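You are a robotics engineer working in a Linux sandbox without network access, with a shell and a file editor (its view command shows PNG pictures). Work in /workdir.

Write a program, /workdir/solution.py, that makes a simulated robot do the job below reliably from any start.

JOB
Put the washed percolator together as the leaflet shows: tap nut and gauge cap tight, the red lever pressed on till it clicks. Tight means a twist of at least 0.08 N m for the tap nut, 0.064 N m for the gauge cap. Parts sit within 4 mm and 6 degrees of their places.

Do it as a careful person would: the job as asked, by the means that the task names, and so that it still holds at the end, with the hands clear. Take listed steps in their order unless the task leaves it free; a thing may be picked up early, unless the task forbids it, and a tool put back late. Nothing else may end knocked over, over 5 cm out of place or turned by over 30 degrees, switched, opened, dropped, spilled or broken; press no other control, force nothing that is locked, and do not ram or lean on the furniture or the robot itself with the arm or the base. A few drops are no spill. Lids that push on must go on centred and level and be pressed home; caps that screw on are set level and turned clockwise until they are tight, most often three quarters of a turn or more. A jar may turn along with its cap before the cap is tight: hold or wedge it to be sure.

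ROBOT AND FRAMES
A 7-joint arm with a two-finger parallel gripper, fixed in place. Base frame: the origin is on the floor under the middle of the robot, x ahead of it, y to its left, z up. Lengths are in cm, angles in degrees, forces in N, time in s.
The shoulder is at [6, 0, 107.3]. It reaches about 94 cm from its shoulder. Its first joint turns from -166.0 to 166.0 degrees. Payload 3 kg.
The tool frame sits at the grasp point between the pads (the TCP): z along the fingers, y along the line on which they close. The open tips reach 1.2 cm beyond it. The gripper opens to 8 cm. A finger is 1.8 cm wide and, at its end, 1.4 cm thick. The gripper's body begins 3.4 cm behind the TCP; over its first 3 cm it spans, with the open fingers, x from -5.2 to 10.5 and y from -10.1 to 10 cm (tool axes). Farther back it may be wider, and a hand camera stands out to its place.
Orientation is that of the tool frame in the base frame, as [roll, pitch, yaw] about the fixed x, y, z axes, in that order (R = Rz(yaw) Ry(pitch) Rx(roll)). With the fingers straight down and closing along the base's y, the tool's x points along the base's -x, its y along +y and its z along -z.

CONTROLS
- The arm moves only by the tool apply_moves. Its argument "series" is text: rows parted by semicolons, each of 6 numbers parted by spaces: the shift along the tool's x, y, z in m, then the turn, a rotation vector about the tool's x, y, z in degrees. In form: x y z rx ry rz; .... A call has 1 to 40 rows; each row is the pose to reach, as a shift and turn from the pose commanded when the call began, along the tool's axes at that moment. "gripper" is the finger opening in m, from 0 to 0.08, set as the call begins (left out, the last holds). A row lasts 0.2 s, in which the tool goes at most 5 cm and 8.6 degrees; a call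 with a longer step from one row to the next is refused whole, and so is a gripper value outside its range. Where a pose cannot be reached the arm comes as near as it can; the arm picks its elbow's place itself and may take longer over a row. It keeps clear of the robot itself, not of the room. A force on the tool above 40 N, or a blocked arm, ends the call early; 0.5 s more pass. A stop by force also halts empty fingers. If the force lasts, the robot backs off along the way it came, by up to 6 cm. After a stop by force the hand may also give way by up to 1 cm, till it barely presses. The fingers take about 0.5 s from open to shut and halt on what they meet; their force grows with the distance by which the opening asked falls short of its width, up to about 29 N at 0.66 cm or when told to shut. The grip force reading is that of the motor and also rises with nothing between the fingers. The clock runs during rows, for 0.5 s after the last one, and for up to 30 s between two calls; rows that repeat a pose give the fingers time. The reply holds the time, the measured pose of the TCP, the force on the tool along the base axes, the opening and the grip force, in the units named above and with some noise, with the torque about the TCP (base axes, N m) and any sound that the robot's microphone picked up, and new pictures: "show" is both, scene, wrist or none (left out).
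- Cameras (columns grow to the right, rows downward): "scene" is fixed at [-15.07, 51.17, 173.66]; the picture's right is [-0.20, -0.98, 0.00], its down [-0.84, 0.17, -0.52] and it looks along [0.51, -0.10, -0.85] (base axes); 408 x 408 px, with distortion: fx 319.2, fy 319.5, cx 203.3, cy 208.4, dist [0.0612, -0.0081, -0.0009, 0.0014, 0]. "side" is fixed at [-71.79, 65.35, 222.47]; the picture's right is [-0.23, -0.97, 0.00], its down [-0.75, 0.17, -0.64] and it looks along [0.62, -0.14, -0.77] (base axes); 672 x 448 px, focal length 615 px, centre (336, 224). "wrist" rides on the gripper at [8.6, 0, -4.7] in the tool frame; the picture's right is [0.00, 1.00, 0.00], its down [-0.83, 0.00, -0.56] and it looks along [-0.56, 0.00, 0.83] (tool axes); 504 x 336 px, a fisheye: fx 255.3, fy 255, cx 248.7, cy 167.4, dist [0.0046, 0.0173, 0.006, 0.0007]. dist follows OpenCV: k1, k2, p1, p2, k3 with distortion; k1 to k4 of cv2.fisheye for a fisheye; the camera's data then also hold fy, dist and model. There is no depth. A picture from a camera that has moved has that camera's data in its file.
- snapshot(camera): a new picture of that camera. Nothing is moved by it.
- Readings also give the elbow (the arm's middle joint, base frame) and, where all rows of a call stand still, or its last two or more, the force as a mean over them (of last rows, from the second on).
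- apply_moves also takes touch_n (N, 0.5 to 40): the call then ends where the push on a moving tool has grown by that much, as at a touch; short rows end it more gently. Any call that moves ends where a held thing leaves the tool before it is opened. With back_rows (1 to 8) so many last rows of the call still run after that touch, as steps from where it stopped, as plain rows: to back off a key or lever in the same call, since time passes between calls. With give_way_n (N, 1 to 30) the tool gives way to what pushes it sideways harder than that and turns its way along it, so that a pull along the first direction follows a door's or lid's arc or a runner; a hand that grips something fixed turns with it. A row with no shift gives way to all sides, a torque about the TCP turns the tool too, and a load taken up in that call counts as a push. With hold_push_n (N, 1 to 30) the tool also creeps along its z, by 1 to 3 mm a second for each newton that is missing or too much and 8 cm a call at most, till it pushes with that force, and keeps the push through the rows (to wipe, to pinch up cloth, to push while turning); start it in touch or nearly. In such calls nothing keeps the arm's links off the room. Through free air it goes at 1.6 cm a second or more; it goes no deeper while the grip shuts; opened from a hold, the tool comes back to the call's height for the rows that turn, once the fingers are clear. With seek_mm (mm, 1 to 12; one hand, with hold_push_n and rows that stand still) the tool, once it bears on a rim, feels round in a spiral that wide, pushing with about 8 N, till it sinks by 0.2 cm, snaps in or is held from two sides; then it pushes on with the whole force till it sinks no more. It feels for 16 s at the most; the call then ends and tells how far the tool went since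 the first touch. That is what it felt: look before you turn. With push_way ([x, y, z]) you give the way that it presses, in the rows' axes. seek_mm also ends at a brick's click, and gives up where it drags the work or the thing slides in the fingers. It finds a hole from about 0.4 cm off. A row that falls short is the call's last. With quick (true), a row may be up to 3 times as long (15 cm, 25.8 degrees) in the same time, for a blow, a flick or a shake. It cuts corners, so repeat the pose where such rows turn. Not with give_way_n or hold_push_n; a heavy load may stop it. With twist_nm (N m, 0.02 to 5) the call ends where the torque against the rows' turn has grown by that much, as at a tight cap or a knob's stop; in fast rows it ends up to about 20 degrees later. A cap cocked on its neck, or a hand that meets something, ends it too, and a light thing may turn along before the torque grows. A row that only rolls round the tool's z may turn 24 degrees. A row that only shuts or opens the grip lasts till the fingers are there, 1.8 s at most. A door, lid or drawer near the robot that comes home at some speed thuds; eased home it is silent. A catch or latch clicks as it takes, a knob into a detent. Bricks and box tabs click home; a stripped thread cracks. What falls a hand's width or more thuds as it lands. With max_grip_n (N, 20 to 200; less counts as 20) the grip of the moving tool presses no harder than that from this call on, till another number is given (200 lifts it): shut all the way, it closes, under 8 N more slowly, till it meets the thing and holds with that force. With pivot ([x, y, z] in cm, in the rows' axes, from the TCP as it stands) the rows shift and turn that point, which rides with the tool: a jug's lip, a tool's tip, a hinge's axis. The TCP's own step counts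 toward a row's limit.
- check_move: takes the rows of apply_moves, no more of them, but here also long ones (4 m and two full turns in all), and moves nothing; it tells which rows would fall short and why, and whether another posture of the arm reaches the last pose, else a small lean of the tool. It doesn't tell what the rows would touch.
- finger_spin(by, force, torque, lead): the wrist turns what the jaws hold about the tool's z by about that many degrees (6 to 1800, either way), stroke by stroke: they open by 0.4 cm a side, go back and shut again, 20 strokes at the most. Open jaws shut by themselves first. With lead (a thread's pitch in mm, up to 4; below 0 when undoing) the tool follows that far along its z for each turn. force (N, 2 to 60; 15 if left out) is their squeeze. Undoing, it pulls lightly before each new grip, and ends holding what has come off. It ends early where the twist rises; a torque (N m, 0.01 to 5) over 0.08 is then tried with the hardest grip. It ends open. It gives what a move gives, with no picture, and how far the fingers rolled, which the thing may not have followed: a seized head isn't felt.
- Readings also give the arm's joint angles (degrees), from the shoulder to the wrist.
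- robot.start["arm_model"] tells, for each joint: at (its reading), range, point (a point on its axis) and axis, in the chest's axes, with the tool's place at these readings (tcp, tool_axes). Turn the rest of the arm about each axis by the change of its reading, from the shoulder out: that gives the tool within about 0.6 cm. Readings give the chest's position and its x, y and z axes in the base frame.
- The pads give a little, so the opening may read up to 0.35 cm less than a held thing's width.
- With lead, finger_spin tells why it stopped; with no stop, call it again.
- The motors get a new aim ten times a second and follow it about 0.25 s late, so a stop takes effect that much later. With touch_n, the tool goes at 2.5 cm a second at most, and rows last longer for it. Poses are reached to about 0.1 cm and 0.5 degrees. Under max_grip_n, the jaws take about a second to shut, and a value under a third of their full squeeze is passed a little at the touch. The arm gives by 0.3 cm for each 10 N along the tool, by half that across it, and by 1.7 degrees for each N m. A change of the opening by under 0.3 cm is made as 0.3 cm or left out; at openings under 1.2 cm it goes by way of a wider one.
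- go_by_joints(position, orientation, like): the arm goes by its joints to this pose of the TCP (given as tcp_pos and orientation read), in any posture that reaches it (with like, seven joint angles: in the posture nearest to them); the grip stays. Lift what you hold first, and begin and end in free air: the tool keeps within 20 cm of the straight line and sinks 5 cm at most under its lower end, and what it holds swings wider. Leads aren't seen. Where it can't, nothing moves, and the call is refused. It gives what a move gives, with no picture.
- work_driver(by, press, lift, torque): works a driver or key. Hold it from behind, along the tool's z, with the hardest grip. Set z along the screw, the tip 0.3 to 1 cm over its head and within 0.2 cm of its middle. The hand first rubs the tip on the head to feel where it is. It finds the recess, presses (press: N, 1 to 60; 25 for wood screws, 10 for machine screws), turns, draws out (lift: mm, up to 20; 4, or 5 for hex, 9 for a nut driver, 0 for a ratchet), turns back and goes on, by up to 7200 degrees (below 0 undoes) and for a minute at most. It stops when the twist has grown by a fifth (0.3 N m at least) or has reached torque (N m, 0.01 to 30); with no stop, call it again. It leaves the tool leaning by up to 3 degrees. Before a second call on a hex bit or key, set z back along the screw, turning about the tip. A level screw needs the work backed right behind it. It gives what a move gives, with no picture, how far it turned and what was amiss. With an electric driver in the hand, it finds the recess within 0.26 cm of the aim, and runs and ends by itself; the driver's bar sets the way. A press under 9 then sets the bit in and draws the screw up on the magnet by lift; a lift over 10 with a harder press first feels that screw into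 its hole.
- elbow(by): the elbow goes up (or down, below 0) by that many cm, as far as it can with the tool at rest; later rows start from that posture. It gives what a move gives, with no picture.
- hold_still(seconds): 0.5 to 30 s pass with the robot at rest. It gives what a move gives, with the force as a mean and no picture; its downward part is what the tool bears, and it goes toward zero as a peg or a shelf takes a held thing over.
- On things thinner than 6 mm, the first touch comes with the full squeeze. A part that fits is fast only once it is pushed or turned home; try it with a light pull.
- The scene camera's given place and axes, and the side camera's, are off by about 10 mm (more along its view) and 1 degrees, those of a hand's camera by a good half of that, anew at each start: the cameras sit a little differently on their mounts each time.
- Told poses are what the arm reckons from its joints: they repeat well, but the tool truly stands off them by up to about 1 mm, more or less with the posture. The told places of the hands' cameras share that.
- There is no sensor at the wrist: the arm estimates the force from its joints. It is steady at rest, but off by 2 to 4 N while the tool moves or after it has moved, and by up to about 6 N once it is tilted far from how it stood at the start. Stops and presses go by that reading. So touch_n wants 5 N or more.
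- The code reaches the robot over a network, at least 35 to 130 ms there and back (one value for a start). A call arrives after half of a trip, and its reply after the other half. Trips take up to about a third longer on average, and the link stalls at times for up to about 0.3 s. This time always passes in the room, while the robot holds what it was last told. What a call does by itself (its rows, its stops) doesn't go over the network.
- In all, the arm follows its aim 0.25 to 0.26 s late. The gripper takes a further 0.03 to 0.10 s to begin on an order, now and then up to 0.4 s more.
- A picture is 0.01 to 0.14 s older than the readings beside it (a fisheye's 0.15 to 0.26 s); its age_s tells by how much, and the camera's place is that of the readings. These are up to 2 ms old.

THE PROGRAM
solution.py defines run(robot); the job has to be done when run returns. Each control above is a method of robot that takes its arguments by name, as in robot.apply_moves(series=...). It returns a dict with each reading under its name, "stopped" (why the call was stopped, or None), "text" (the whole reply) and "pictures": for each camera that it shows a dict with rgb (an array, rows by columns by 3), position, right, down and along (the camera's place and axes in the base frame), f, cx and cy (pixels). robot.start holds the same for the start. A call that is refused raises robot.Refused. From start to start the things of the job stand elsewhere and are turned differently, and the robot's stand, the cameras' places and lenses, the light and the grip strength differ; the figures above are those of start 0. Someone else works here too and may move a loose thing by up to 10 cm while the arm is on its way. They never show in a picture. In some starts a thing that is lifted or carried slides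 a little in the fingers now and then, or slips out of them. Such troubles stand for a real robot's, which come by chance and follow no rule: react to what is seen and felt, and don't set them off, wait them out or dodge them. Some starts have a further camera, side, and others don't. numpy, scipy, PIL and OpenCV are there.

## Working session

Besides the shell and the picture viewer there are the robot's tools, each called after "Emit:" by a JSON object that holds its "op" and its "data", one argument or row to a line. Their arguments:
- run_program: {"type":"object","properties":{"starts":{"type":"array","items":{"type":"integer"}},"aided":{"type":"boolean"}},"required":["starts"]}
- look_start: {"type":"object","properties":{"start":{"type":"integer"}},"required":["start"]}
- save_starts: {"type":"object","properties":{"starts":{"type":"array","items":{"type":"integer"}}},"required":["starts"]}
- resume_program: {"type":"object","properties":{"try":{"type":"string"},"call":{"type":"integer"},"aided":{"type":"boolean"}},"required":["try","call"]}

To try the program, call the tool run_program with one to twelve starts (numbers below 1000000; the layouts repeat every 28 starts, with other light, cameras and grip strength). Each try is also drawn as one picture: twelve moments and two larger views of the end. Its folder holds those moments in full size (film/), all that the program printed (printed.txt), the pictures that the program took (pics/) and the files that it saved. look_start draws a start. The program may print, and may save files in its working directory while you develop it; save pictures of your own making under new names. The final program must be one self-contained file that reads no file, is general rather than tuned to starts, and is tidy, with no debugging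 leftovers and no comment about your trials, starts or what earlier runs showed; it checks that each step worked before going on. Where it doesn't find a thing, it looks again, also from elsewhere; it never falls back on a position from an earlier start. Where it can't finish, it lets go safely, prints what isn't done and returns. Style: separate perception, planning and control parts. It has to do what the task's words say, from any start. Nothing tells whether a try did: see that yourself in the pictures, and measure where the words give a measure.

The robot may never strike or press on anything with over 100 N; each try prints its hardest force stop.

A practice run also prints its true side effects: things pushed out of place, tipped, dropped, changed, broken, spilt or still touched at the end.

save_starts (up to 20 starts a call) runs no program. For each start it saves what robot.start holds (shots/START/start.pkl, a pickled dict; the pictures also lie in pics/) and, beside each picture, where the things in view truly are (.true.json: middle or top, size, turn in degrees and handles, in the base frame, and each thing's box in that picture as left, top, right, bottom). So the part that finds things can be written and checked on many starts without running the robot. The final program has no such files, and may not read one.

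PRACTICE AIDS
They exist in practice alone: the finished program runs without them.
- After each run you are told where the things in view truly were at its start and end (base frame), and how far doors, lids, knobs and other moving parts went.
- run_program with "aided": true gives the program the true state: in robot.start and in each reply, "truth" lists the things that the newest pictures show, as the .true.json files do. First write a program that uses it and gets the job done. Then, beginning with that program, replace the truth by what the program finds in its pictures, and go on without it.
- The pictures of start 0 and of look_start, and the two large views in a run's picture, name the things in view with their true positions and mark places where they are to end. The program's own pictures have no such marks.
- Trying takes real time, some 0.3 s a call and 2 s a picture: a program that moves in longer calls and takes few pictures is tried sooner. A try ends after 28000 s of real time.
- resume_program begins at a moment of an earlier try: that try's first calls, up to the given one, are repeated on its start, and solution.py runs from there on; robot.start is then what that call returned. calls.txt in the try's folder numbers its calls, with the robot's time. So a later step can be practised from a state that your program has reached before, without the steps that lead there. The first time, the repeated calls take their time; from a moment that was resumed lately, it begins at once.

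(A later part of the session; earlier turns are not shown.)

```bash
cd /workdir; cat src/a_geometry.py src/b_shapes.py
```

```text
"""Puts the percolator together: tap, sight gauge, pump, basket, plate and lid.

Lengths are in cm, angles in degrees, forces in N. The file has four parts: the shapes of
the things, perception (hand camera), planning (arm model) and control (moves and job steps).
"""
from contextlib import suppress
from copy import copy
from dataclasses import dataclass, replace
from functools import cached_property
from itertools import product

import cv2
import numpy as np
from scipy import ndimage
from scipy.spatial import ConvexHull
from scipy.spatial.transform import Rotation

# ======================================================================================
# Geometry
# ======================================================================================

UP = np.array([0.0, 0.0, 1.0])


class Trouble(Exception):
    """A step did not go as it should."""


def norm(v):
    return np.linalg.norm(v, axis=-1)


def unit(v):
    v = np.asarray(v, float)
    return v / (norm(v)[..., None] + 1e-12)


def heading(angle):
    """The level unit vector at this azimuth."""
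    a = np.radians(angle)
    return np.stack([np.cos(a), np.sin(a), np.zeros_like(a)], -1)


def azimuth(v):
    return np.degrees(np.arctan2(v[..., 1], v[..., 0]))


def wrap(angle):
    return (angle + 180.0) % 360.0 - 180.0


def angle_between(a, b):
    return np.degrees(np.arccos(np.clip(unit(a) @ unit(b), -1, 1)))


def at_height(p, z):
    return np.array([p[0], p[1], z])


def spin(axis, angle):
    """Rotation matrices about the coordinate axis 0, 1 or 2."""
    a = np.radians(angle)
    i, j = (axis + 1) % 3, (axis + 2) % 3
    R = np.zeros(np.shape(a) + (3, 3))
    R[..., axis, axis] = 1
    R[..., i, i] = R[..., j, j] = np.cos(a)
    R[..., j, i], R[..., i, j] = np.sin(a), -np.sin(a)
    return R


def from_rotvec(v):
    return Rotation.from_rotvec(np.array(v, float), degrees=True).as_matrix()


def to_rotvec(R):
    return Rotation.from_matrix(R).as_rotvec(degrees=True)


class Pose:
    """A place p and axes R. Calling it maps points from its own frame to the outer one."""

    def __init__(self, p=(0, 0, 0), R=np.eye(3)):
        self.p, self.R = np.array(p, float), np.array(R, float)

    def __call__(self, points):
        return np.asarray(points, float) @ self.R.T + self.p

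    def __matmul__(self, other):
        return Pose(self(other.p), self.R @ other.R)

    @property
    def axis(self):
        return self.R[:, 2]

    @property
    def tilt(self):
        return angle_between(self.axis, UP)

    def inverse(self):
        return Pose(-self.R.T @ self.p, self.R.T)

    def shifted(self, shift):
        return Pose(self.p + shift, self.R)

    def raised(self, height):
        return self.shifted(height * UP)

    def nudged(self, x, frame):
        """Shifted by x[:3] and turned by x[3:] about a frame's origin, along that frame's axes."""
        return frame @ Pose(x[:3], from_rotvec(x[3:])) @ frame.inverse() @ self


def grid(centre, reach, step, levels=(0.0,)):
    """Spots within a level distance of the centre, at these heights above it."""
    ticks = np.arange(-int(reach / step), int(reach / step) + 1) * step
    offsets = np.stack(np.meshgrid(ticks, ticks, levels), -1).reshape(-1, 3)
    return centre + offsets[norm(offsets[:, :2]) <= reach + 1e-6]


def level_distance(a, b):
    return norm((a - b)[..., :2])


def hand_pose(p, facing, lean=0.0):
    """Fingers down at p with the camera towards `facing`; a positive lean lowers the camera."""
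    return Pose(p, spin(2, facing) @ spin(0, 180.0) @ spin(1, -lean))


def facing_of(hand):
    return azimuth(hand.R[:, 1]) + 90


# ======================================================================================
# The shapes of the things
# ======================================================================================

EDGE = np.dtype([("point", float, 3), ("along", float, 3), ("faces", float, (2, 3)),
                 ("crease", bool), ("body", bool), ("ridge", bool), ("sunk", float)])


class Shape:
    """Convex bodies, each given by the planes of its faces, and points along visible edges."""

    def __init__(self, bodies=(), edges=()):
        self.bodies, self.edges = list(bodies), np.array(edges if len(edges) else [], EDGE)

    def __add__(self, other):
        return Shape(self.bodies + other.bodies, np.concatenate([self.edges, other.edges]))

    def moved(self, pose):
        edges, back = self.edges.copy(), pose.inverse().p
        edges["point"] = pose(edges["point"])
        edges["along"], edges["faces"] = edges["along"] @ pose.R.T, edges["faces"] @ pose.R.T
        return Shape([np.column_stack([planes[:, :3] @ pose.R.T, planes[:, 3] + planes[:, :3] @ back])
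                      for planes in self.bodies], edges)

    def around(self, point, reach):
        """The same bodies with only the edges near an upright line."""
        return Shape(self.bodies, self.edges[level_distance(self.edges["point"], point) < reach])

    def entry(self, eye, rays):
        """How far from the eye each ray enters a body; infinite where it passes them all."""
        nearest = np.full(rays.shape[:-1], np.inf)
        for planes in self.bodies:
            slope = rays @ planes[:, :3].T + 1e-12
            reach = -(planes[:, :3] @ eye + planes[:, 3]) / slope
            first, last = np.where(slope < 0, reach, 0).max(-1), np.where(slope > 0, reach, np.inf).min(-1)
            nearest = np.where(first < last - 0.02, np.minimum(first, nearest), nearest)
        return nearest

    def outline(self, eye):
        """The edge points that an eye at this place sees."""
        edges = self.edges
        front = np.einsum("nkj,nj->nk", edges["faces"], eye - edges["point"]) > 0
        edges = edges[(front.sum(1) == 1) | (edges["crease"] & front.any(1))]
        rays = edges["point"] + edges["sunk"][:, None] * edges["faces"][:, 0] - eye
        return edges[self.entry(eye, unit(rays)) > norm(rays) - 0.12]


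def hull(corners):
    body = ConvexHull(corners)
    normals, edges = body.equations[:, :3], []
    for i, neighbours in enumerate(body.neighbors):
        for j in neighbours[neighbours > i]:
            bend = normals[i] @ normals[j]
            if bend < 0.9999:
                a, b = body.points[np.intersect1d(body.simplices[i], body.simplices[j])]
                count = int(norm(b - a) / 0.3) + 1
                edges += [(a + (k + 0.5) / count * (b - a), unit(b - a), normals[[i, j]],
                           bend < 0.7, True, False, 0) for k in range(count)]
    return Shape([np.unique(body.equations.round(5), axis=0)], edges)


def spokes(radius):
    count = int(28 + 6 * radius)
    return heading(np.arange(count) * 360 / count)


def turned(*profile):
    """A convex body of revolution through (height, radius) pairs."""
    around = spokes(max(radius for _, radius in profile))
    return hull(np.concatenate([radius * around + z * UP for z, radius in profile]))


def drum(bottom, top, radius):
    return turned((bottom, radius), (top, radius))


def box(xs, ys, zs, bevel=0.0):
    corners = np.array([[x, y, z] for x in xs for y in ys for z in zs], float)
    inward = bevel * np.sign(corners.mean(0) - corners)
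    return hull(np.concatenate([corners + inward * cut for cut in 1 - np.eye(3)]))


def ring(z, radius, side=1, ridge=False, sunk=0.0):
    """A hole's edge or a thin bright ridge on an upper (side 1) or lower (-1) face at height z."""
    return Shape(edges=[(radius * spoke + (z - side * sunk) * UP, np.cross(UP, spoke), [side * UP] * 2,
                         True, False, ridge, sunk) for spoke in spokes(radius)])


# The pot's frame stands on the table under its middle, with x towards the tap.
TABLE_Z, TRAY_FLOOR, TRAY_LIP, RIM_Z, TAP_Z = 74.0, 0.8, 1.1, 24.6, 12.2
HOLDER_RADIUS, HOLDER_HEIGHT = 1.5, 3.0    # of the socket that the sight tube waits in
TAP, GAUGE = 17.47 * heading(0), 13.5 * heading(45)
POT_WALL = Shape([box((9.75, 10.0), (-1.8, 1.8), (0, RIM_Z - 0.2)).moved(Pose(R=spin(2, turn))).bodies[0]
                  for turn in range(0, 360, 20)])
POT_RIM = ring(RIM_Z - 0.07, 9.83, ridge=True)
POT_FITTINGS = (POT_WALL + (drum(8.9, TAP_Z, 1.59) + ring(TAP_Z, 1.09, sunk=0.25)).moved(Pose(TAP))
                + (drum(22.3, RIM_Z, 1.04) + ring(RIM_Z, 0.64, sunk=0.16)).moved(Pose(GAUGE)))
POT = POT_FITTINGS + POT_RIM + ring(9.3, 2.82, ridge=True)

# Colours, as ranges of warmth (red over blue, %), greenness (%) and brightness.
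PALE, DARK = ((-5, 3), (-2, 2), (70, 999)), ((-18, 4), (-4, 1), (0, 120))
RED, SKY = ((5, 99), (-99, -15), (40, 999)), ((-19, -9), (2, 8), (70, 999))
TRAY_BLUE = ((-20, -8), (-4, 0), (75, 999))
PLAY = 1.2    # by which the fingers open wider than a part


@dataclass(eq=False)
class Part:
    """A loose part. Its frame is at its foot, with z along its axis as it is fitted."""
    name: str
    shape: Shape
    tint: tuple
    bulk: tuple           # (bottom, top, radius) of the drums that cover it
    side: int             # of the pot where it is looked for first: 1 left, -1 right
    site: np.ndarray      # its axis in the pot's frame when it is fitted
    heights: tuple        # of its foot: as it enters, when it is let go or worked, and when home
    grip_z: float         # where the fingers take it,
    widths: tuple         # how wide it is there and wherever else it may be held,
    max_lean: float = 0   # and how far they may lean from its axis while it is fitted
    max_drop: float = 0   # how much higher it may be let go where the hand has no room
    lying: tuple = ()     # (tilt, roll) in which it rests when it doesn't stand
    round: bool = True

    @property
    def length(self):
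        return max(top for _, top, _ in self.bulk)

    @property
    def radius(self):
        return max(radius for _, _, radius in self.bulk)

    @property
    def wide(self):
        return self.radius > 3

    @property
    def middle(self):
        return UP * self.length / 2

    @property
    def opening(self):
        return max(self.widths) + PLAY

    @property
    def distance(self):
        """From how far the camera sees it best."""
        return 13 + 0.55 * max(self.length, 2 * self.radius)

    def lowest(self, pose):
        return pose(self.shape.edges["point"])[:, 2].min()

    def resting(self, R):
        """From the spot of a surface under its middle to its foot, as it rests with axes R."""
        return at_height(-R @ self.middle, -self.lowest(Pose(R=R)))


AXIS = np.zeros(3)
ASKEW, ON_THE_WALL = ((6, 0), (13, 0), (22, 0)), ((35, 0), (39, 0), (43, 0))
PLUNGER = Part("tap plunger", turned((0, 0.78), (0.35, 1.0), (2.05, 1.0)) + drum(2.05, 4.88, 0.5),
               PALE, ((0, 2.05, 1.0), (2.05, 4.88, 0.5)), 1, TAP, (TAP_Z, 9.9, 9.4),
               grip_z=4.2, widths=(1.0, 2.0), max_lean=45, max_drop=1.2, lying=((90, 0),))
NUT = Part("tap nut", drum(0, 1.83, 2.05) + ring(1.83, 0.53) + ring(0, 1.65, -1),
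           DARK, ((0, 1.83, 2.05),), 1, TAP, (14.3, 11.8, 11.2), grip_z=1.6, widths=(4.15,),
           lying=((90, 0),))
LEVER = Part("tap lever", drum(0, 1.55, 1.04) + box((-0.48, 0.48), (-0.97, 0.97), (1.3, 4.55), 0.2)
             + ring(0, 0.62, -1), RED, ((0, 1.55, 1.05), (1.55, 4.6, 1.0)), 1, TAP, (14.3, 13.55, 13.15),
             grip_z=3.5, widths=(1.9, 0.96, 2.08), lying=((91, 90), (100, 0), (76, 90)), round=False)
TUBE = Part("sight tube", drum(0, 16.6, 0.61), SKY, ((0, 16.6, 0.61),), -1, GAUGE, (RIM_Z, 9.8, 9.55),
            grip_z=16.0, widths=(1.2,), max_lean=45, lying=((90, 0),))
CAP = Part("gauge cap", turned((0, 1.47), (2.95, 1.47), (3.1, 1.33)) + ring(0, 1.1, -1), DARK,
           ((0, 3.1, 1.5),), 1, GAUGE, (26.15, 24.2, 23.6), grip_z=2.6, widths=(3.0,), lying=((90, 0),))
STEM = Part("pump stem", drum(0, 0.9, 2.22) + drum(0.9, 15.15, 0.49) + drum(7.0, 7.15, 1.32), PALE,
            ((0, 0.9, 2.22), (0.9, 15.15, 0.5), (6.8, 7.15, 1.32)), -1, AXIS, (9.3, 8.1, 8.0),
            grip_z=14.4, widths=(1.0,), max_lean=30, max_drop=0.6, lying=((97, 0),))
BASKET = Part("filter basket", drum(0, 5, 7) + ring(5, 0.9, sunk=0.1) + ring(5, 0.52, sunk=0.1), PALE,
              ((0, 5, 7),), -1, AXIS, (23.15, 16.8, 15.2), grip_z=4.8, widths=(1.8,), max_lean=15, max_drop=1.8,
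              lying=ASKEW)
PLATE = Part("spreader plate", drum(0, 0.35, 7.19) + drum(0.35, 2.03, 1.08) + ring(2.03, 0.52), PALE,
             ((0, 0.35, 7.19), (0.35, 2.03, 1.08)), -1, AXIS, (23.15, 20.25, 20.22),
             grip_z=1.8, widths=(2.15,), max_lean=10, max_drop=1.2, lying=ASKEW)
LID = Part("percolator lid", drum(0, 1.2, 9.4) + turned((1.2, 10.3), (2.7, 2)) + drum(3.6, 5.06, 1.66), PALE,
           ((0, 1.6, 10.3), (1.6, 2.7, 7), (2.7, 5.06, 1.66)), 1, AXIS, (RIM_Z, 23.7, 23.68),
           grip_z=4.3, widths=(3.3,), lying=ASKEW)
PARTS = (PLUNGER, NUT, LEVER, TUBE, CAP, STEM, BASKET, PLATE, LID)
```

```bash
cd /workdir; cat src/c_vision.py
```

```text
# ======================================================================================
# Perception: pictures of the hand camera, and shapes found in them
# ======================================================================================

DIRECTIONS = 8
CLOSE_IN = (4, 2.5, 1.5, 1.5)


def hand_shape(opening):
    gap, shape = opening / 2, box((-3.2, 3.2), (-10.2, 10.2), (-10, -3.4))
    for s in (1, -1):
        shape += box((-0.9, 0.9), (s * gap, s * (gap + 1.4)), (-1.0, 1.2))
        shape += box((-1.05, 1.05), (s * (gap + 0.3), s * (gap + 2.7)), (-3.6, -1.0))
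    return shape


@dataclass
class Calibration:
    """From the camera's told pose to its true one, and gains that take out its colour cast."""
    correction: Pose = Pose()
    gains: tuple = (1.0, 1.0, 1.0)


class View:
    """A fisheye picture, the camera's pose, and how far it sees past what stands in its way."""

    def __init__(self, picture, hand, opening, calibration):
        axes = np.array([picture[key] for key in ("right", "down", "along")]).T
        self.told = Pose(picture["position"], Rotation.from_matrix(axes).as_matrix())
        self.hand, self.camera = hand, self.told @ calibration.correction
        self.focal = np.array([picture["f"], picture.get("fy", picture["f"])])
        self.centre = np.array([picture["cx"], picture["cy"]])
        self.bends = np.array([*picture["dist"][3::-1], 1.0])
        self.rgb = cv2.GaussianBlur((picture["rgb"] * np.array(calibration.gains)).astype(np.float32),
                                    (0, 0), 0.6)
        self.depth = self.depth_to(hand_shape(opening).moved(hand))

    def depth_to(self, shape):
        height, width = self.rgb.shape[:2]
        pixels = np.stack(np.meshgrid(np.arange(1, width + 1, 3), np.arange(1, height + 1, 3)), -1)
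        return ndimage.minimum_filter(shape.entry(self.camera.p, self.rays(pixels)), 3, mode="constant")

    def past(self, shape):
        """The same view with a further shape in its way."""
        view = copy(self)
        view.depth = np.minimum(self.depth, self.depth_to(shape))
        return view

    @cached_property
    def edge_maps(self):
        """For each direction, how clear an edge across it lies at or next to each pixel."""
        image = cv2.GaussianBlur(self.rgb, (0, 0), 0.6)
        light = cv2.GaussianBlur(image.mean(2), (0, 0), 2) + 30
        du, dv = (cv2.Sobel(image, -1, k, 1 - k, scale=1 / 8) for k in (1, 0))
        ways = heading(np.arange(DIRECTIONS) * 180 / DIRECTIONS).astype(np.float32)
        slopes = np.array([norm(du * c + dv * s) / light for c, s, _ in ways])
        across = np.maximum(slopes - np.roll(slopes, DIRECTIONS // 2, 0) - 0.015, 0)
        return np.array([cv2.GaussianBlur(x / (x + 0.05), (0, 0), 0.8) for x in across])

    @cached_property
    def colours(self):
        red, green, blue = np.moveaxis(self.rgb, 2, 0)
        total = (red + green + blue + 15) / 100
        return np.stack([(red - blue) / total, (2 * green - red - blue) / total, self.rgb.max(2)], -1)

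    def shows(self, tint, pixels):
        """How well the colour at these pixels fits a tint (0 to 1)."""
        colours, (low, high) = self.colours[self.cells(pixels)], np.transpose(tint)
        return np.clip(1 - (np.maximum(low - colours, colours - high) / [5, 4, 30]).max(-1), 0, 1)

    def lens(self, points):
        """Pixels of points that are given in the camera's frame."""
        off = np.hypot(points[..., 0], points[..., 1]) + 1e-9
        angle = np.minimum(np.arctan2(off, points[..., 2]), 1.5)
        scale = angle * np.polyval(self.bends, angle ** 2) / off
        return points[..., :2] * scale[..., None] * self.focal + self.centre

    def rays(self, pixels):
        m = (pixels - self.centre) / self.focal
        angle = bent = norm(m) + 1e-9
        for _ in range(8):
            angle = bent / np.polyval(self.bends, angle ** 2)
        local = np.concatenate([m * (np.sin(angle) / bent)[..., None], np.cos(angle)[..., None]], -1)
        return local @ self.camera.R.T

    def cells(self, pixels):
        height, width = self.rgb.shape[:2]
        cells = np.clip(np.rint(pixels), 0, [width - 1, height - 1]).astype(int)
        return cells[..., 1], cells[..., 0]

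    def sees(self, points, pose=None):
        """Pixels of points (base frame, or a pose's in the camera's), and if nothing hides them."""
        points = (pose or self.camera.inverse())(points)
        pixels = self.lens(points)
        row, column = self.cells(pixels)
        return pixels, norm(points) < self.depth[row // 3, column // 3]

    def outline(self, shape, pose):
        """A shape's edges at a pose in the camera's frame, and their outward pixel normals."""
        edges = shape.outline(pose.inverse().p)
        pixels = self.lens(pose(edges["point"]))
        along = unit(self.lens(pose(edges["point"] + 0.01 * edges["along"])) - pixels)
        out = self.lens(pose(edges["point"] + 0.01 * edges["faces"].sum(1))) - pixels
        normals = along[:, ::-1] * [1, -1]
        return edges, normals * np.where((normals * out).sum(1) < 0, -1, 1)[:, None]

    def match(self, shape, pose, reach):
        """Looks for a shape's edges up to `reach` pixels from where they should be.

        Returns the edge points in sight, the pixels found, their normals and weights.
        """
        edges, normals = self.outline(shape, pose)
        pixels, seen = self.sees(edges["point"], pose)
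        edges, normals, pixels = edges[seen], normals[seen], pixels[seen]
        if not len(edges):
            return edges, pixels, normals, np.zeros(0)
        steps = np.arange(-reach - 1.75, reach + 1.8, 0.25)
        probes = (pixels[:, None] + normals[:, None] * steps[:, None]).astype(np.float32)
        colour = cv2.remap(self.rgb, probes, None, cv2.INTER_CUBIC, borderMode=cv2.BORDER_REPLICATE)
        grey, steps = colour.mean(2), steps[7:-7]
        ridges = grey[:, 6:-6] - (grey[:, :-12] + grey[:, 12:]) / 2
        response = np.where(edges["ridge"][:, None], ridges, norm(colour[:, 8:-4] - colour[:, 4:-8]))
        response /= grey.mean(1)[:, None] + 30
        before, middle, after = response[:, :-2], response[:, 1:-1], response[:, 2:]
        peaks = np.where((middle >= before) & (middle > after), middle, 0)
        best = np.arange(len(edges)), (peaks * np.exp(-(steps / reach) ** 2 / 2)).argmax(1)
        bend = np.minimum(before - 2 * middle + after, -1e-9)[best]
        offset = steps[best[1]] + np.clip((before - after)[best] / bend, -1, 1) / 8
        return edges, pixels + normals * offset[:, None], normals, np.clip((peaks[best] - 0.02) / 0.06, 0, 1)

    def inside(self, tint, edges, pixels, normals):
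        """Weights that are low where the colour just inside a body's edge isn't its tint."""
        if tint is None:
            return 1.0
        return np.where(edges["body"], 0.2 + 0.8 * self.shows(tint, pixels - 2 * normals), 1)


def fit_edges(shape, views, relative, spread, reaches):
    """Finds the values x, each within about its spread of 0, at which a shape fits the views.

    relative(x, view) is the shape's pose in the camera's frame.
    """
    x, prior = np.zeros(len(spread)), np.diag((2.0 / np.array(spread)) ** 2)
    for reach in reaches:
        matches = [view.match(shape, relative(x, view), reach) for view in views]

        def misfit(x):
            return np.concatenate([((view.lens(relative(x, view)(edges["point"])) - pixels) * normals).sum(1)
                                   for view, (edges, pixels, normals, _) in zip(views, matches)])

        error, weight = misfit(x), np.concatenate([match[3] for match in matches])
        J = np.stack([misfit(x + d) - error for d in np.eye(len(x)) / 100], 1) * 100
        step = np.zeros(len(x))
        for _ in range(5):
            trusted = J.T * weight / (1 + ((error + J @ step) * 3 / reach) ** 2)
            step = -np.linalg.solve(trusted @ J + prior, trusted @ error + prior @ x)
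        x = x + step
    return x


def refine(shape, pose, views, spread, frame, reaches=CLOSE_IN):
    """The pose, shifted and turned in a frame by about the spread at most, that fits best."""
    x = fit_edges(shape, views, lambda x, view: view.camera.inverse() @ pose.nudged(x, frame),
                  spread, reaches)
    return pose.nudged(x, frame)


def agreement(shape, pose, views, tint=None, least=0.5):
    """The share of a shape's outline, of which `least` should be in sight, that the views show."""
    found = expected = 0
    for view in views:
        relative = view.camera.inverse() @ pose
        edges, pixels, normals, weight = view.match(shape, relative, 1.5)
        off = norm(view.lens(relative(edges["point"])) - pixels)
        found += (weight * view.inside(tint, edges, pixels, normals) / (1 + (off / 0.9) ** 4)).sum()
        expected += max(len(edges), least * len(shape.outline(relative.inverse().p)), 10)
    return found / expected


def scan(shape, R, spots, views, tint=None):
    """How well a shape with axes R matches the views at each of the spots (0 to 1)."""
    score, count, full = np.zeros((3, len(spots)))
    tiles = np.unique((spots - spots.min(0))[:, :2] // 6 @ [1, 1000], return_inverse=True)[1]
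    for view in views:
        for tile in range(tiles.max() + 1):
            here = tiles == tile
            edges, normals = view.outline(shape, view.camera.inverse() @ Pose(spots[here].mean(0), R))
            edges, normals = (x[::len(edges) // 60 + 1] for x in (edges, normals))
            pixels, seen = view.sees(spots[here, None] + edges["point"] @ R.T)
            ways = np.rint(azimuth(normals) * DIRECTIONS / 180).astype(int) % DIRECTIONS
            match = view.edge_maps[(ways, *view.cells(pixels))] * view.inside(tint, edges, pixels, normals)
            score[here] += (match * seen).sum(1)
            count[here] += seen.sum(1)
            full[here] += len(edges)
    return score / np.maximum(count, 0.7 * full + 1)


def tinted(spots, views, tint):
    """Whether each spot shows the tint in all views that see it, and in one at least."""
    seen, fits = [], []
    for view in views:
        pixels, visible = view.sees(spots)
        seen.append(visible)
        fits.append(~visible | (view.shows(tint, pixels) > 0.5))
    return np.any(seen, 0) & np.all(fits, 0)


def find_pot(view, fittings):
    """The pot's rough pose, from its rim, tap and gauge in one view from high up; or None."""
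    ahead = view.camera.p + 30 * view.camera.axis
    spots = grid(at_height(ahead, TABLE_Z), 38, 0.4, np.arange(-1.6, 1.7, 0.8))
    scores = scan(POT_RIM, np.eye(3), spots, [view])
    foot, turns = spots[scores.argmax()], spin(2, np.arange(0, 360, 2))
    fits = [scan(fittings, R, grid(foot, 0.5, 0.5), [view], DARK).max() for R in turns]
    return Pose(foot, turns[np.argmax(fits)]) if scores.max() > 0.48 else None


def calibrate(views, shape, pot):
    """The camera's calibration, the pot's pose and their quality, from views all round the pot."""
    def correction(x):
        return Pose(x[6:9], from_rotvec(x[9:]))

    x = fit_edges(shape, views, lambda x, view: (view.told @ correction(x)).inverse() @ pot.nudged(x[:6], pot),
                  (2, 2, 3, 0.01, 0.01, 3) + (0.7,) * 6, (22, 17, 13, 10, 7, 5, 3, 2, 1.5, 1.5))
    pot, views = pot.nudged(x[:6], pot), [copy(view) for view in views]
    for view in views:
        view.camera = view.told @ correction(x)
    steel = np.median(views[0].rgb[views[0].cells(views[0].sees(grid(pot(RIM_Z * UP), 8, 1))[0])], 0)
    return Calibration(correction(x), tuple(steel.mean() / steel)), pot, agreement(shape, pot, views)


def follow_pot(pot, views):
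    """The pot's pose after a small push; None where the views don't bear it out."""
    pot = refine(POT, pot, views, (0.2, 0.2, 0.01, 0.01, 0.01, 0.7), pot, (6, *CLOSE_IN))
    return pot if agreement(POT, pot, views, least=0.1) > 0.5 else None


LIKELY, SURE, CLEAR = 0.45, 0.55, 0.72    # qualities of a sighting


@dataclass
class Sighting:
    pose: Pose
    quality: float


def best_first(sightings):
    return sorted(sightings, key=lambda sighting: -sighting.quality)


def sight(part, pose, views, least=0.5):
    """Fits a part that rests about at this pose."""
    tilt = 1.5 if pose.tilt < 5 else 8
    spread = (0.4, 0.4, 0.4, tilt, tilt, 0.01 if part.round else 20)
    pose = refine(part.shape, pose, views, spread, Pose(pose(part.middle), pose.R))
    return Sighting(pose, agreement(part.shape, pose, views, part.tint, least))


def peaks(part, R, feet, views, count):
    """The best few guesses, well apart, of where among the feet a part with axes R is."""
    scores = scan(part.shape, R, feet, views, part.tint) if len(feet) else np.zeros(0)
    for _ in range(count if len(feet) else 0):
        best = scores.argmax()
        yield Sighting(Pose(feet[best], R), scores[best])
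        scores[norm(feet - feet[best]) < 0.8] = 0


def closer(part, guesses, views, least=0.5):
    """Fits the best of the guesses, and the best fit again from round about if it is tilted."""
    found = best_first(sight(part, guess.pose, views, least) for guess in best_first(guesses)[:10])
    if found and found[0].pose.tilt > 4:
        best = found[0].pose
        for turn in (8 if best.tilt > 45 else 3) * np.concatenate([np.eye(3), -np.eye(3)]):
            found.append(sight(part, best.nudged([0, 0, 0, *turn], Pose(best(part.middle), best.R)), views, least))
    return best_first(found)


def tilted(rests, step):
    """Axes for each (tilt, roll), turned all round the upright."""
    return [spin(2, yaw) @ spin(1, tilt) @ spin(2, roll) for tilt, roll in rests for yaw in np.arange(0, 360, step)]


def search(part, views, spots):
    """The best sightings of a part that stands or lies on one of the spots, best first."""
    standing = [spin(2, yaw) for yaw in ((0,) if part.round else range(0, 180, 30))]
    found = []
    for turns in (standing, tilted(part.lying, min(20, 90 / part.length))) if views else ():
        core = part.resting(turns[0]) + turns[0] @ part.middle
        likely = spots if part.wide else spots[tinted(spots + core, views, part.tint)]
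        guesses = [guess for R in turns
                   for guess in peaks(part, R, likely + part.resting(R), views, 4 if len(turns) == 1 else 1)]
        found = best_first(found + closer(part, guesses, views))
        if part.wide and found[0].quality > CLEAR:
            break
    return found


def search_seat(part, views, home, rise):
    """The best sighting of a part that is on its seat, held up above it, or askew on it."""
    feet = grid(home.p, 0.3 * part.radius + 0.1, 0.15, np.arange(-0.3, rise, 0.25))
    found = closer(part, [Sighting(home, 1), *peaks(part, home.R, feet, views, 4)], views, 0.1)[0]
    if found.quality < 0.6:
        reach, step = (1, 0.2) if part.site.any() else (6, 0.4)
        feet = grid(home.p, reach, step, np.arange(0, rise + 1.5, step))
        guesses = [guess for R in [home.R, *tilted(ASKEW, 30)] for guess in peaks(part, R, feet, views, 1)]
        if part is STEM:
            feet = grid(home.p, 1.2, 0.3, (1.1, 1.4, 1.7))
            guesses += [guess for R in tilted(ON_THE_WALL, 5) for guess in peaks(part, R, feet, views, 1)]
        askew = closer(part, guesses, views, 0.3)[0]
        if askew.quality > max(found.quality + 0.1, SURE):
            return askew
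    return found


def hollowness(part, pose, z, view):
    """How much darker the middle of a part's end face at height z is than its border."""
    middle, border = (np.median(view.rgb[view.cells(view.sees(pose(z * UP + r * spokes(1)))[0])])
                      for r in (0.3 * part.radius, 0.87 * part.radius))
    return (border - middle) / (border + 10)


def tray_spots(views, centre, room):
    """Spots, well apart, on the floor of the blue tray that have this much free room around."""
    step = 0.5
    ticks = np.arange(-28, 28, step)
    spots = centre + np.stack(np.meshgrid(ticks, ticks, [0.0]), -1)[:, :, 0]
    free = ndimage.binary_closing(tinted(spots, views, TRAY_BLUE))
    clear, found = ndimage.distance_transform_edt(free) * step, []
    while clear.max() > room and len(found) < 8:
        found.append(spots[np.unravel_index(clear.argmax(), clear.shape)])
        clear[norm(spots - found[-1]) < 3] = 0
    return found


def centred(grip):
    """A part's pose in the hand's frame once the pads have pushed it to the middle and squared it."""
    axis, across = unit(grip.axis * [1, 0, 1]), np.array([0.0, 1.0, 0.0])
    R = np.column_stack([np.cross(across, axis), across, axis])
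    R = R @ spin(2, 90 * np.round(azimuth((R.T @ grip.R)[:, 0]) / 90))
    held = -grip.p @ grip.axis
    return Pose(grip(held * UP) * [1, 0, 1] - held * axis, R)


def sight_held(part, view, grip):
    """Where a part now sits between the fingers, in the hand's frame, and how sure that is.

    One view tells little about depth, so a turn is only believed where no plain slide fits.
    """
    hand = view.hand
    level = Pose(hand.p, spin(2, facing_of(hand)))

    def best(turns, slides, spread):
        guesses = []
        for turn in turns:
            pose = hand @ Pose(R=spin(1, turn)) @ grip
            feet = pose.p + slides @ level.R.T
            scores = scan(part.shape, pose.R, feet, [view], part.tint)
            guesses.append(Sighting(Pose(feet[scores.argmax()], pose.R), scores.max()))
        poses = [refine(part.shape, guess.pose, [view], spread, level) for guess in best_first(guesses)[:4]]
        return best_first(Sighting(hand.inverse() @ pose, agreement(part.shape, pose, [view], part.tint, 0.25))
                          for pose in poses)[0]

    snug, sinks = (0.03, 0.05, 0.15, 0.4, 0.6, 0.01), np.arange(-2, 0.5, 0.1)
    kept, sunk = best([0], AXIS[None], snug), best([0], sinks[:, None] * UP, snug)
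    found = sunk if sunk.quality > kept.quality + 0.08 else kept
    if found.quality < 0.6:
        slides = np.array([(x, 0, z) for x in np.arange(-1, 1.01, 0.1) for z in sinks])
        swung = best(np.arange(-30, 31, 3 if part.length < 10 else 1), slides, (0.2, 0.05, 0.2, 0.4, 3, 0.01))
        if swung.quality > found.quality + 0.2 and norm(swung.pose.axis - grip.axis) * part.length > 0.5:
            return swung
    return found


def seat_shift(shape, view):
    """How far, on the level, the fitting that a part goes on stands off where it is thought to be."""
    seen = refine(shape, Pose(), [view], (0.15, 0.15, 0.02, 1e-3, 1e-3, 1e-3), Pose())
    if agreement(shape, seen, [view], least=0.25) < 0.3:
        raise Trouble("the percolator is no longer where it was")
    return seen.p


def squared(part, pose):
    """The pose set exactly upright, if a short part's tilt is too small to be told."""
    if part.length > 10 or pose.tilt > 3:
        return pose
    return Pose(pose(part.grip_z * UP) - part.grip_z * UP, spin(2, azimuth(pose.R[:, 0])))
```

```bash
cd /workdir; cat src/d_planning.py src/e_arm.py
```

```text
# ======================================================================================
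# Planning: arm model, free space and routes
# ======================================================================================

LINKS = np.array([[6, 0, 107.3], [0, 0, 0], [0, 0, 31.6], [8.25, 0, 0], [-8.25, 0, 38.4],
                  [0, 0, 0], [-8.8, 0, 20.7]])
SHOULDER, EASY_REACH, FAR_REACH = LINKS[0], 70.0, 76.0
STRETCHED = 29.0    # the elbow's angle where the arm is all but straight
JOINT_MIN = np.array([-164.0, -99, -164, 18, -164, -33, -209])
JOINT_MAX = np.array([164.0, 99, 164, 174, 164, 179, 119])

# Balls (x, y, z, radius) that cover the arm, by the number of the joint that carries them.
LINK_BALLS = {
    3: np.array([[0, 0, 0, 7.5], [-8.25, 0, 10, 6.5]]),
    4: np.array([[0, 4.5, 0, 5.5], [0, 8, 0, 5.2], [0, 8.5, -6, 4], [0, 7.5, -11, 4],
                 [0, 4, -16, 5.2], [0, 0, -21, 6], [0, 0, -26, 6]]),
    5: np.array([[0, 0, 0, 5.4], [-4.4, 0, 0, 5], [-8.8, 0, -4, 5.2], [-8.8, 0, 1.5, 5]]),
    6: np.array([[0, 0, -13.7, 4.8], [0, -4.5, -12.7, 3], [0, -7.2, -12.2, 2.5]]),
}
HAND_BALLS = np.array(
    [[x, y, -5.0, 1.6] for x in (-1.6, 0, 1.6) for y in np.linspace(-8.6, 8.6, 13)]
    + [[x, y, -8.4, 1.6] for x in (-1.6, 1.6) for y in np.linspace(-8.6, 8.6, 7)]
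    + [[x, y, z, r] for y in (-1.1, 1.1) for x, z, r in
       ((-4.5, -5.1, 0.8), (-4.5, -7, 0.8), (8.3, -5.4, 1.1), (9.9, -7.4, 1.2), (6.5, -6.5, 1.3))])
FINGER_BALLS = np.array([[x, y, z, 0.6] for x in (-0.5, 0.5) for y in (0.5, 1.0) for z in (0.8, -0.1)]
                        + [[0, 0.9, -0.8, 1.0], [0, 1.35, -1.8, 1.1], [0, 1.7, -3.1, 1.2]])
NO_LOAD = np.zeros((0, 4))
LINK_MARGIN, HAND_MARGIN, JOINT_MARGIN = 0.9, 0.25, 4.0


def joint_frames(q):
    """Place and axes of each joint's frame for postures q (..., 7); the last is the tool's."""
    p, R, frames = 0, np.broadcast_to(np.eye(3), q.shape[:-1] + (3, 3)), []
    for i, link in enumerate(LINKS):
        p = p + R @ link
        R = R @ spin(2 - i % 2, q[..., i])
        frames.append((p, R))
    return frames


def postures(pose, step=2.0):
    """All postures that reach a pose, sampled along the last joint's range."""
    q7 = np.arange(JOINT_MIN[6], JOINT_MAX[6], step)
    R6 = pose.R @ spin(2, -q7)
    reach = pose.p - R6 @ LINKS[6] - SHOULDER
    upper, fore = LINKS[2] + LINKS[3], LINKS[4]
    with np.errstate(invalid="ignore"):
        bend = np.arccos((norm(reach) ** 2 - upper @ upper - fore @ fore)
                         / (2 * norm(upper) * norm(fore)))
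        q4 = np.degrees(np.arctan2(upper[0], upper[2]) - np.arctan2(fore[0], fore[2]) + bend)
        in_fore, in_wrist = spin(1, -q4) @ upper + fore, np.einsum("nji,nj->ni", R6, reach)
        roll = np.degrees(np.arcsin(-in_wrist[:, 1] / in_fore[:, 0]))
    found = []
    for q5 in (roll, 180 - roll):
        q6 = np.degrees(np.arctan2(in_fore[:, 0] * np.cos(np.radians(q5)), in_fore[:, 2])
                        - np.arctan2(in_wrist[:, 0], in_wrist[:, 2]))
        M = R6 @ spin(1, -q6) @ spin(2, -q5) @ spin(1, -q4)
        for s in (1, -1):
            q1, q3 = azimuth(s * M[:, :, 2]), azimuth(s * M[:, 2] * [-1, 1, 1])
            q2 = s * np.degrees(np.arccos(np.clip(M[:, 2, 2], -1, 1)))
            found.append(np.stack([q1, q2, q3, q4, q5, q6, q7], 1))
    q = np.concatenate(found)
    q = (q[np.isfinite(q).all(1)] - JOINT_MIN) % 360 + JOINT_MIN
    return q[joint_room(q) > JOINT_MARGIN]


def joint_room(q):
    return np.minimum(q - JOINT_MIN, JOINT_MAX - q).min(-1)


def awkwardness(q):
    """Grows as the elbow leaves the top, the shoulder twists or a joint nears its end."""
    frames = joint_frames(q)
    reach, elbow = unit(frames[4][0] - SHOULDER), frames[3][0] - SHOULDER
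    side = unit(np.cross(UP, reach))
    swivel = np.degrees(np.arctan2((elbow * side).sum(-1), (elbow * np.cross(reach, side)).sum(-1)))
    return (np.abs(swivel) / 30) ** 2 + (q[..., 2] / 70) ** 2 + 5 * np.maximum(0, 1 - joint_room(q) / 28) ** 2


def follow(q, poses):
    """How postures q (n, 7) change as the tool follows the poses by least joint motion.

    Returns the postures (poses, n, 7) and whether each kept up smoothly.
    """
    trail, smooth = [], np.ones(len(q), bool)
    for pose in poses:
        before = q
        for _ in range(3):
            q = np.where(np.arange(7) == 3, np.maximum(q, STRETCHED), q)
            frames = joint_frames(q)
            p, R = frames[-1]
            axes = np.stack([F[:, :, 2 - i % 2] for i, (_, F) in enumerate(frames)], 1)
            arms = np.stack([p - origin for origin, _ in frames], 1) / 100
            J = np.concatenate([np.cross(axes, arms), axes], 2)
            error = np.concatenate([(pose.p - p) / 100,
                                    np.cross(R, pose.R, axisa=1, axisb=0).sum(1) / 2], 1)
            gain = np.linalg.solve(J.transpose(0, 2, 1) @ J + 1e-5 * np.eye(6), error[..., None])
            step = np.degrees((J @ gain)[..., 0])
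            q = q + step / np.maximum(1, np.abs(step).max(1, keepdims=True) / 18)
        smooth &= (norm(error) < 0.002) & (np.abs(q - before).max(1) < 25)
        trail.append(q)
    return np.array(trail), smooth


def steps_for(length, turn, step, turn_step):
    """Shares of a way, in rows that start and end gently."""
    needed, count = max(length / step, turn / turn_step), 1
    while True:
        k = np.arange(count)
        sizes = np.minimum(1, np.minimum(k + 1, count - k) / 2.5)
        if sizes.sum() >= needed:
            return np.cumsum(sizes) / sizes.sum()
        count += 1


def line(a, b, step=3.0, turn_step=8.0):
    """Poses along the straight way from a to b, without a."""
    turn = to_rotvec(a.R.T @ b.R)
    return [Pose(a.p + t * (b.p - a.p), a.R @ from_rotvec(t * turn))
            for t in steps_for(norm(b.p - a.p), norm(turn), step, turn_step)]


def polyline(a, stations):
    return [pose for u, v in zip([a, *stations], stations) for pose in line(u, v)]


def arc(a, b, long_way=False, step=4.2, turn_step=8.0):
    """Poses from a to b round the shoulder; the hand turns the short or the long way."""
    (ra, za), (rb, zb) = [(norm((x.p - SHOULDER)[:2]), x.p[2]) for x in (a, b)]
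    start = azimuth(a.p - SHOULDER)
    sweep = wrap(azimuth(b.p - SHOULDER) - start)
    turn = to_rotvec(a.R.T @ spin(2, -sweep) @ b.R)
    if long_way:
        turn = turn - 360 * unit(turn)
    length = norm([np.radians(sweep) * max(ra, rb), rb - ra, zb - za])
    return [Pose(at_height(SHOULDER + (ra + t * (rb - ra)) * heading(start + t * sweep),
                           za + t * (zb - za)),
                 spin(2, t * sweep) @ a.R @ from_rotvec(t * turn))
            for t in steps_for(length, norm(turn) + abs(sweep), step, turn_step)]


class Space:
    """The table top, the upright, maybe hollow, posts (x, y, inner, outer, top) on it,
    and the poses at which the hand has had no luck."""

    def __init__(self, floor, posts=(), unlucky=()):
        self.floor, self.posts, self.unlucky = floor, np.array(posts, float).reshape(-1, 5), unlucky

    def failures_at(self, hand):
        return sum(norm(x.p - hand.p) < 1.5 and norm(to_rotvec(x.R.T @ hand.R)) < 20 for x in self.unlucky)

    def gap(self, p, R, balls, floor=True):
        """The least gap of balls that ride on frames p (..., 3), R (..., 3, 3)."""
        centres = balls[:, :3] @ np.swapaxes(R, -1, -2) + p[..., None, :]
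        x, y, z = (centres[..., k, None] for k in range(3))
        px, py, inner, outer, top = self.posts.T
        distance = np.hypot(x - px, y - py)
        across, above = np.maximum(distance - outer, np.where(inner > 0, inner - distance, -9)), z - top
        gap = (np.hypot(np.maximum(across, 0), np.maximum(above, 0))
               + np.minimum(np.maximum(across, above), 0)).min(-1, initial=99.0)
        if floor:
            gap = np.minimum(gap, centres[..., 2] - self.floor)
        return (gap - balls[:, 3]).min(-1, initial=99.0)

    def hand_gap(self, p, R, opening):
        finger = FINGER_BALLS + [0, opening / 2, 0, 0]
        fingers = np.concatenate([finger, finger * [1, -1, 1, 1]])
        return np.minimum(self.gap(p, R, HAND_BALLS) - HAND_MARGIN, self.gap(p, R, fingers, False))

    def link_gap(self, q):
        frames = joint_frames(q)
        return np.min([self.gap(*frames[i], balls) for i, balls in LINK_BALLS.items()], 0) - LINK_MARGIN

    def way_gap(self, poses, opening, load=NO_LOAD):
        """The least gap of the hand and its load at these poses."""
        p, R = np.array([x.p for x in poses]), np.array([x.R for x in poses])
        return min(self.hand_gap(p, R, opening).min(), self.gap(p, R, load).min())


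def hardship(trail, space, slack=0.0):
    """A cost for each trail of postures (steps, n, 7); infinite where it isn't free."""
    gap = space.link_gap(trail).min(0)
    cost = awkwardness(trail).max(0) + np.maximum(0, 3 - gap)
    return np.where((gap > -slack) & (joint_room(trail).min(0) > JOINT_MARGIN - 6 * slack), cost, np.inf)


def strain(q, poses, space, slack=0.0):
    """The cost of following the poses from each of the postures q."""
    trail, smooth = follow(q, poses)
    return np.where(smooth, hardship(trail, space, slack), np.inf)


def best_posture(stations, space, near=None):
    """The posture at the first station from which the others are passed best, and its cost."""
    q = postures(stations[0])
    q = q[awkwardness(q) < 14]
    if not len(q):
        return None, np.inf
    q = q[::1 + len(q) // 40]
    cost = strain(q, [stations[0], *polyline(stations[0], stations[1:])], space)
    best = np.argmin(cost if near is None else cost + np.abs(q - near).max(1) / 150)
    return q[best], cost[best]


@dataclass
class Route:
    """Legs of rows, then maybe a move by the joints to a (pose, posture) and rows to the goal."""
    legs: list
    goal: Pose
    by_joints: tuple = None


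def above(pose, height):
    """A pose raised to a height, and drawn in where the arm would have to stretch for that."""
    wrist = pose.p - LINKS[6, 2] * pose.axis - SHOULDER
    way, rise = at_height(wrist, 0), height - pose.p[2]
    reach = np.clip(norm(wrist), EASY_REACH, max(FAR_REACH, norm(wrist) - 0.3 * rise))
    room = np.sqrt(max(reach ** 2 - (wrist[2] + rise) ** 2, 0))
    return pose.raised(rise).shifted(unit(way) * min(0, room - norm(way)))


def swings(q, rise, stations, space, opening, load, limit):
    """Yields the route, if it is free, that rises by rows and goes by the joints to the stations."""
    if np.isfinite(strain(q[None], rise, space, slack=0.6)[0]):
        lifted = follow(q[None], rise)[0][-1, 0]
        posture, cost = best_posture(stations, space, lifted)
        if cost < limit:
            swing = np.linspace(lifted, posture, 25)
            poses = [Pose(*x) for x in zip(*joint_frames(swing)[-1])]
            room = np.clip(space.way_gap(poses[:1], opening, load) - 0.2, 0.5, 2)
            if space.way_gap(poses, opening, load) > room and space.link_gap(swing).min() > 0.5:
                yield Route([rise], stations[1], (stations[0], posture))


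def routes(q, start, stations, space, opening, load, allowance=0):
    """Yields routes to the first station after which the others can be passed, lowest first.

    With an allowance the arm may arrive in a worse posture, and goes by rows alone.
    """
    goal, onward = stations[0], polyline(stations[0], stations[1:])
    limit = best_posture(stations, space)[1] + 1.5 + allowance
    top = max(start.p[2], goal.p[2])
    for height in (None, top, top + 3, top + 7, top + 12, top + 18, top + 26, top + 34):
        a, b = [x if height is None else above(x, height) for x in (start, goal)]
        rise, sink = line(start, a), line(b, goal)
        if space.way_gap(rise + sink, opening, load) < min(0.4, space.way_gap([start, goal], opening, load) - 0.1):
            continue
        for long_way in (False, True):
            across = arc(a, b, long_way)
            if space.way_gap(across, opening, load) < 0.6:
                continue
            trail, smooth = follow(q[None], rise + across + sink)
            if (smooth[0] and np.isfinite(hardship(trail, space)[0])
                    and strain(trail[-1], [goal, *onward], space)[0] < limit):
                yield Route([leg for leg in (rise, across, sink) if len(leg) > 1 or leg is across], goal)
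        if height is not None and not allowance:
            yield from swings(q, rise, [b, *stations], space, opening, load, limit)


def ways_out(q, start, space, opening, load):
    """Yields routes from a cramped posture to an easy one higher up."""
    turns = [start.R] + [hand_pose(AXIS, azimuth(SHOULDER - start.p) + turn).R for turn in (0, 60, -60)]
    for limit, lift, height, R in product((1.5, 8), (10, 5, 2, 0), (18, 30), turns):
        goal = above(Pose(start.p, R), start.p[2] + height)
        yield from swings(q, line(start, above(start, start.p[2] + lift)), [goal, goal], space, opening, load, limit)


# ======================================================================================
# Control: the arm
# ======================================================================================


class Arm:
    """Moves the hand and keeps its latest readings."""

    def __init__(self, robot):
        self.robot, self.load, self.clicks = robot, NO_LOAD, 0
        self.note(robot.start)

    def note(self, reply):
        turn = Rotation.from_euler("xyz", reply["orientation"], degrees=True)
        self.pose = Pose(reply["tcp_pos"], turn.as_matrix())
        self.q = np.array(reply["joint angles"], float)
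        self.width = reply["grip_width"]
        self.stopped = reply["stopped"] or ""
        self.clicks += "snap" in reply["text"]

    def rows(self, poses, **options):
        """Runs rows through the poses; tells whether all of them ran without a stop."""
        base = self.pose
        while poses:
            batch, poses = poses[:40], poses[40:]
            steps = [base.inverse() @ pose for pose in batch]
            series = "; ".join(" ".join(f"{x:.5f}" for x in (*s.p / 100, *to_rotvec(s.R)))
                               for s in steps)
            self.note(self.robot.apply_moves(series=series, **options))
            base = batch[-1]
            if "left the tool" in self.stopped:
                raise Trouble("a part slipped out of the fingers")
            if self.stopped or norm(self.pose.p - base.p) > 2.5:
                return False
        return True

    def run(self, *legs, **options):
        """Goes along the legs through free air, resting for a row after each."""
        if not self.rows([pose for leg in legs for pose in leg + leg[-1:]], **options):
            raise Trouble(f"a move ended early ({self.stopped or 'out of reach'})")

    def go(self, goal, step=3.0, **options):
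        self.run(line(self.pose, goal, step), **options)

    def settle(self, goal):
        """Takes out what the arm is still off a pose close by."""
        for _ in range(3):
            off = self.pose.inverse() @ goal
            if norm(off.p) < 0.04 and norm(to_rotvec(off.R)) < 0.3:
                return
            self.run(line(self.pose, goal))

    def feel(self, goal, force, slow=0.0):
        """Goes to a goal until a touch; tells how far it is off.

        The first `slow` cm and the last piece of the way are gone very gently.
        """
        way = goal.p - self.pose.p
        first = min(slow, norm(way))
        a, b = (Pose(self.pose.p + gone * unit(way), goal.R) for gone in (first, max(first, norm(way) - 1.2)))
        self.rows(line(self.pose, a, 0.2) + line(a, b, 0.45) + line(b, goal, 0.2), touch_n=force)
        return norm(goal.p - self.pose.p)

    def jaws(self, opening):
        self.rows([self.pose], gripper=float(np.clip(opening, 0, 8)) / 100)

    def take(self, routes):
        """Goes along the first of the routes that the robot doesn't refuse; tells if there was one."""
        for route in routes:
            self.run(*route.legs)
            if route.by_joints:
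                pose, posture = route.by_joints
                angles = Rotation.from_matrix(pose.R).as_euler("xyz", degrees=True)
                try:
                    self.note(self.robot.go_by_joints(position=pose.p.tolist(), orientation=angles.tolist(),
                                                      like=posture.tolist()))
                except self.robot.Refused:
                    return False
                if self.stopped:
                    raise Trouble(f"a move by the joints ended early ({self.stopped})")
                self.go(route.goal)
            return True
        return False

    def reach(self, stations, space):
        """Goes to the first station, in a posture from which the others can be passed, if it can."""
        if not np.isfinite(best_posture(stations, space)[1]):
            return False
        for allowance in (0, 3, 0, 7, 0, 20):
            if self.take(routes(self.q, self.pose, stations, space, self.width, self.load, allowance)):
                return True
            if allowance:
                self.take(ways_out(self.q, self.pose, space, self.width, self.load))
        return False

    def travel(self, stations, space):
        if not self.reach(stations, space):
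            raise Trouble("there is no free way to the place")
```

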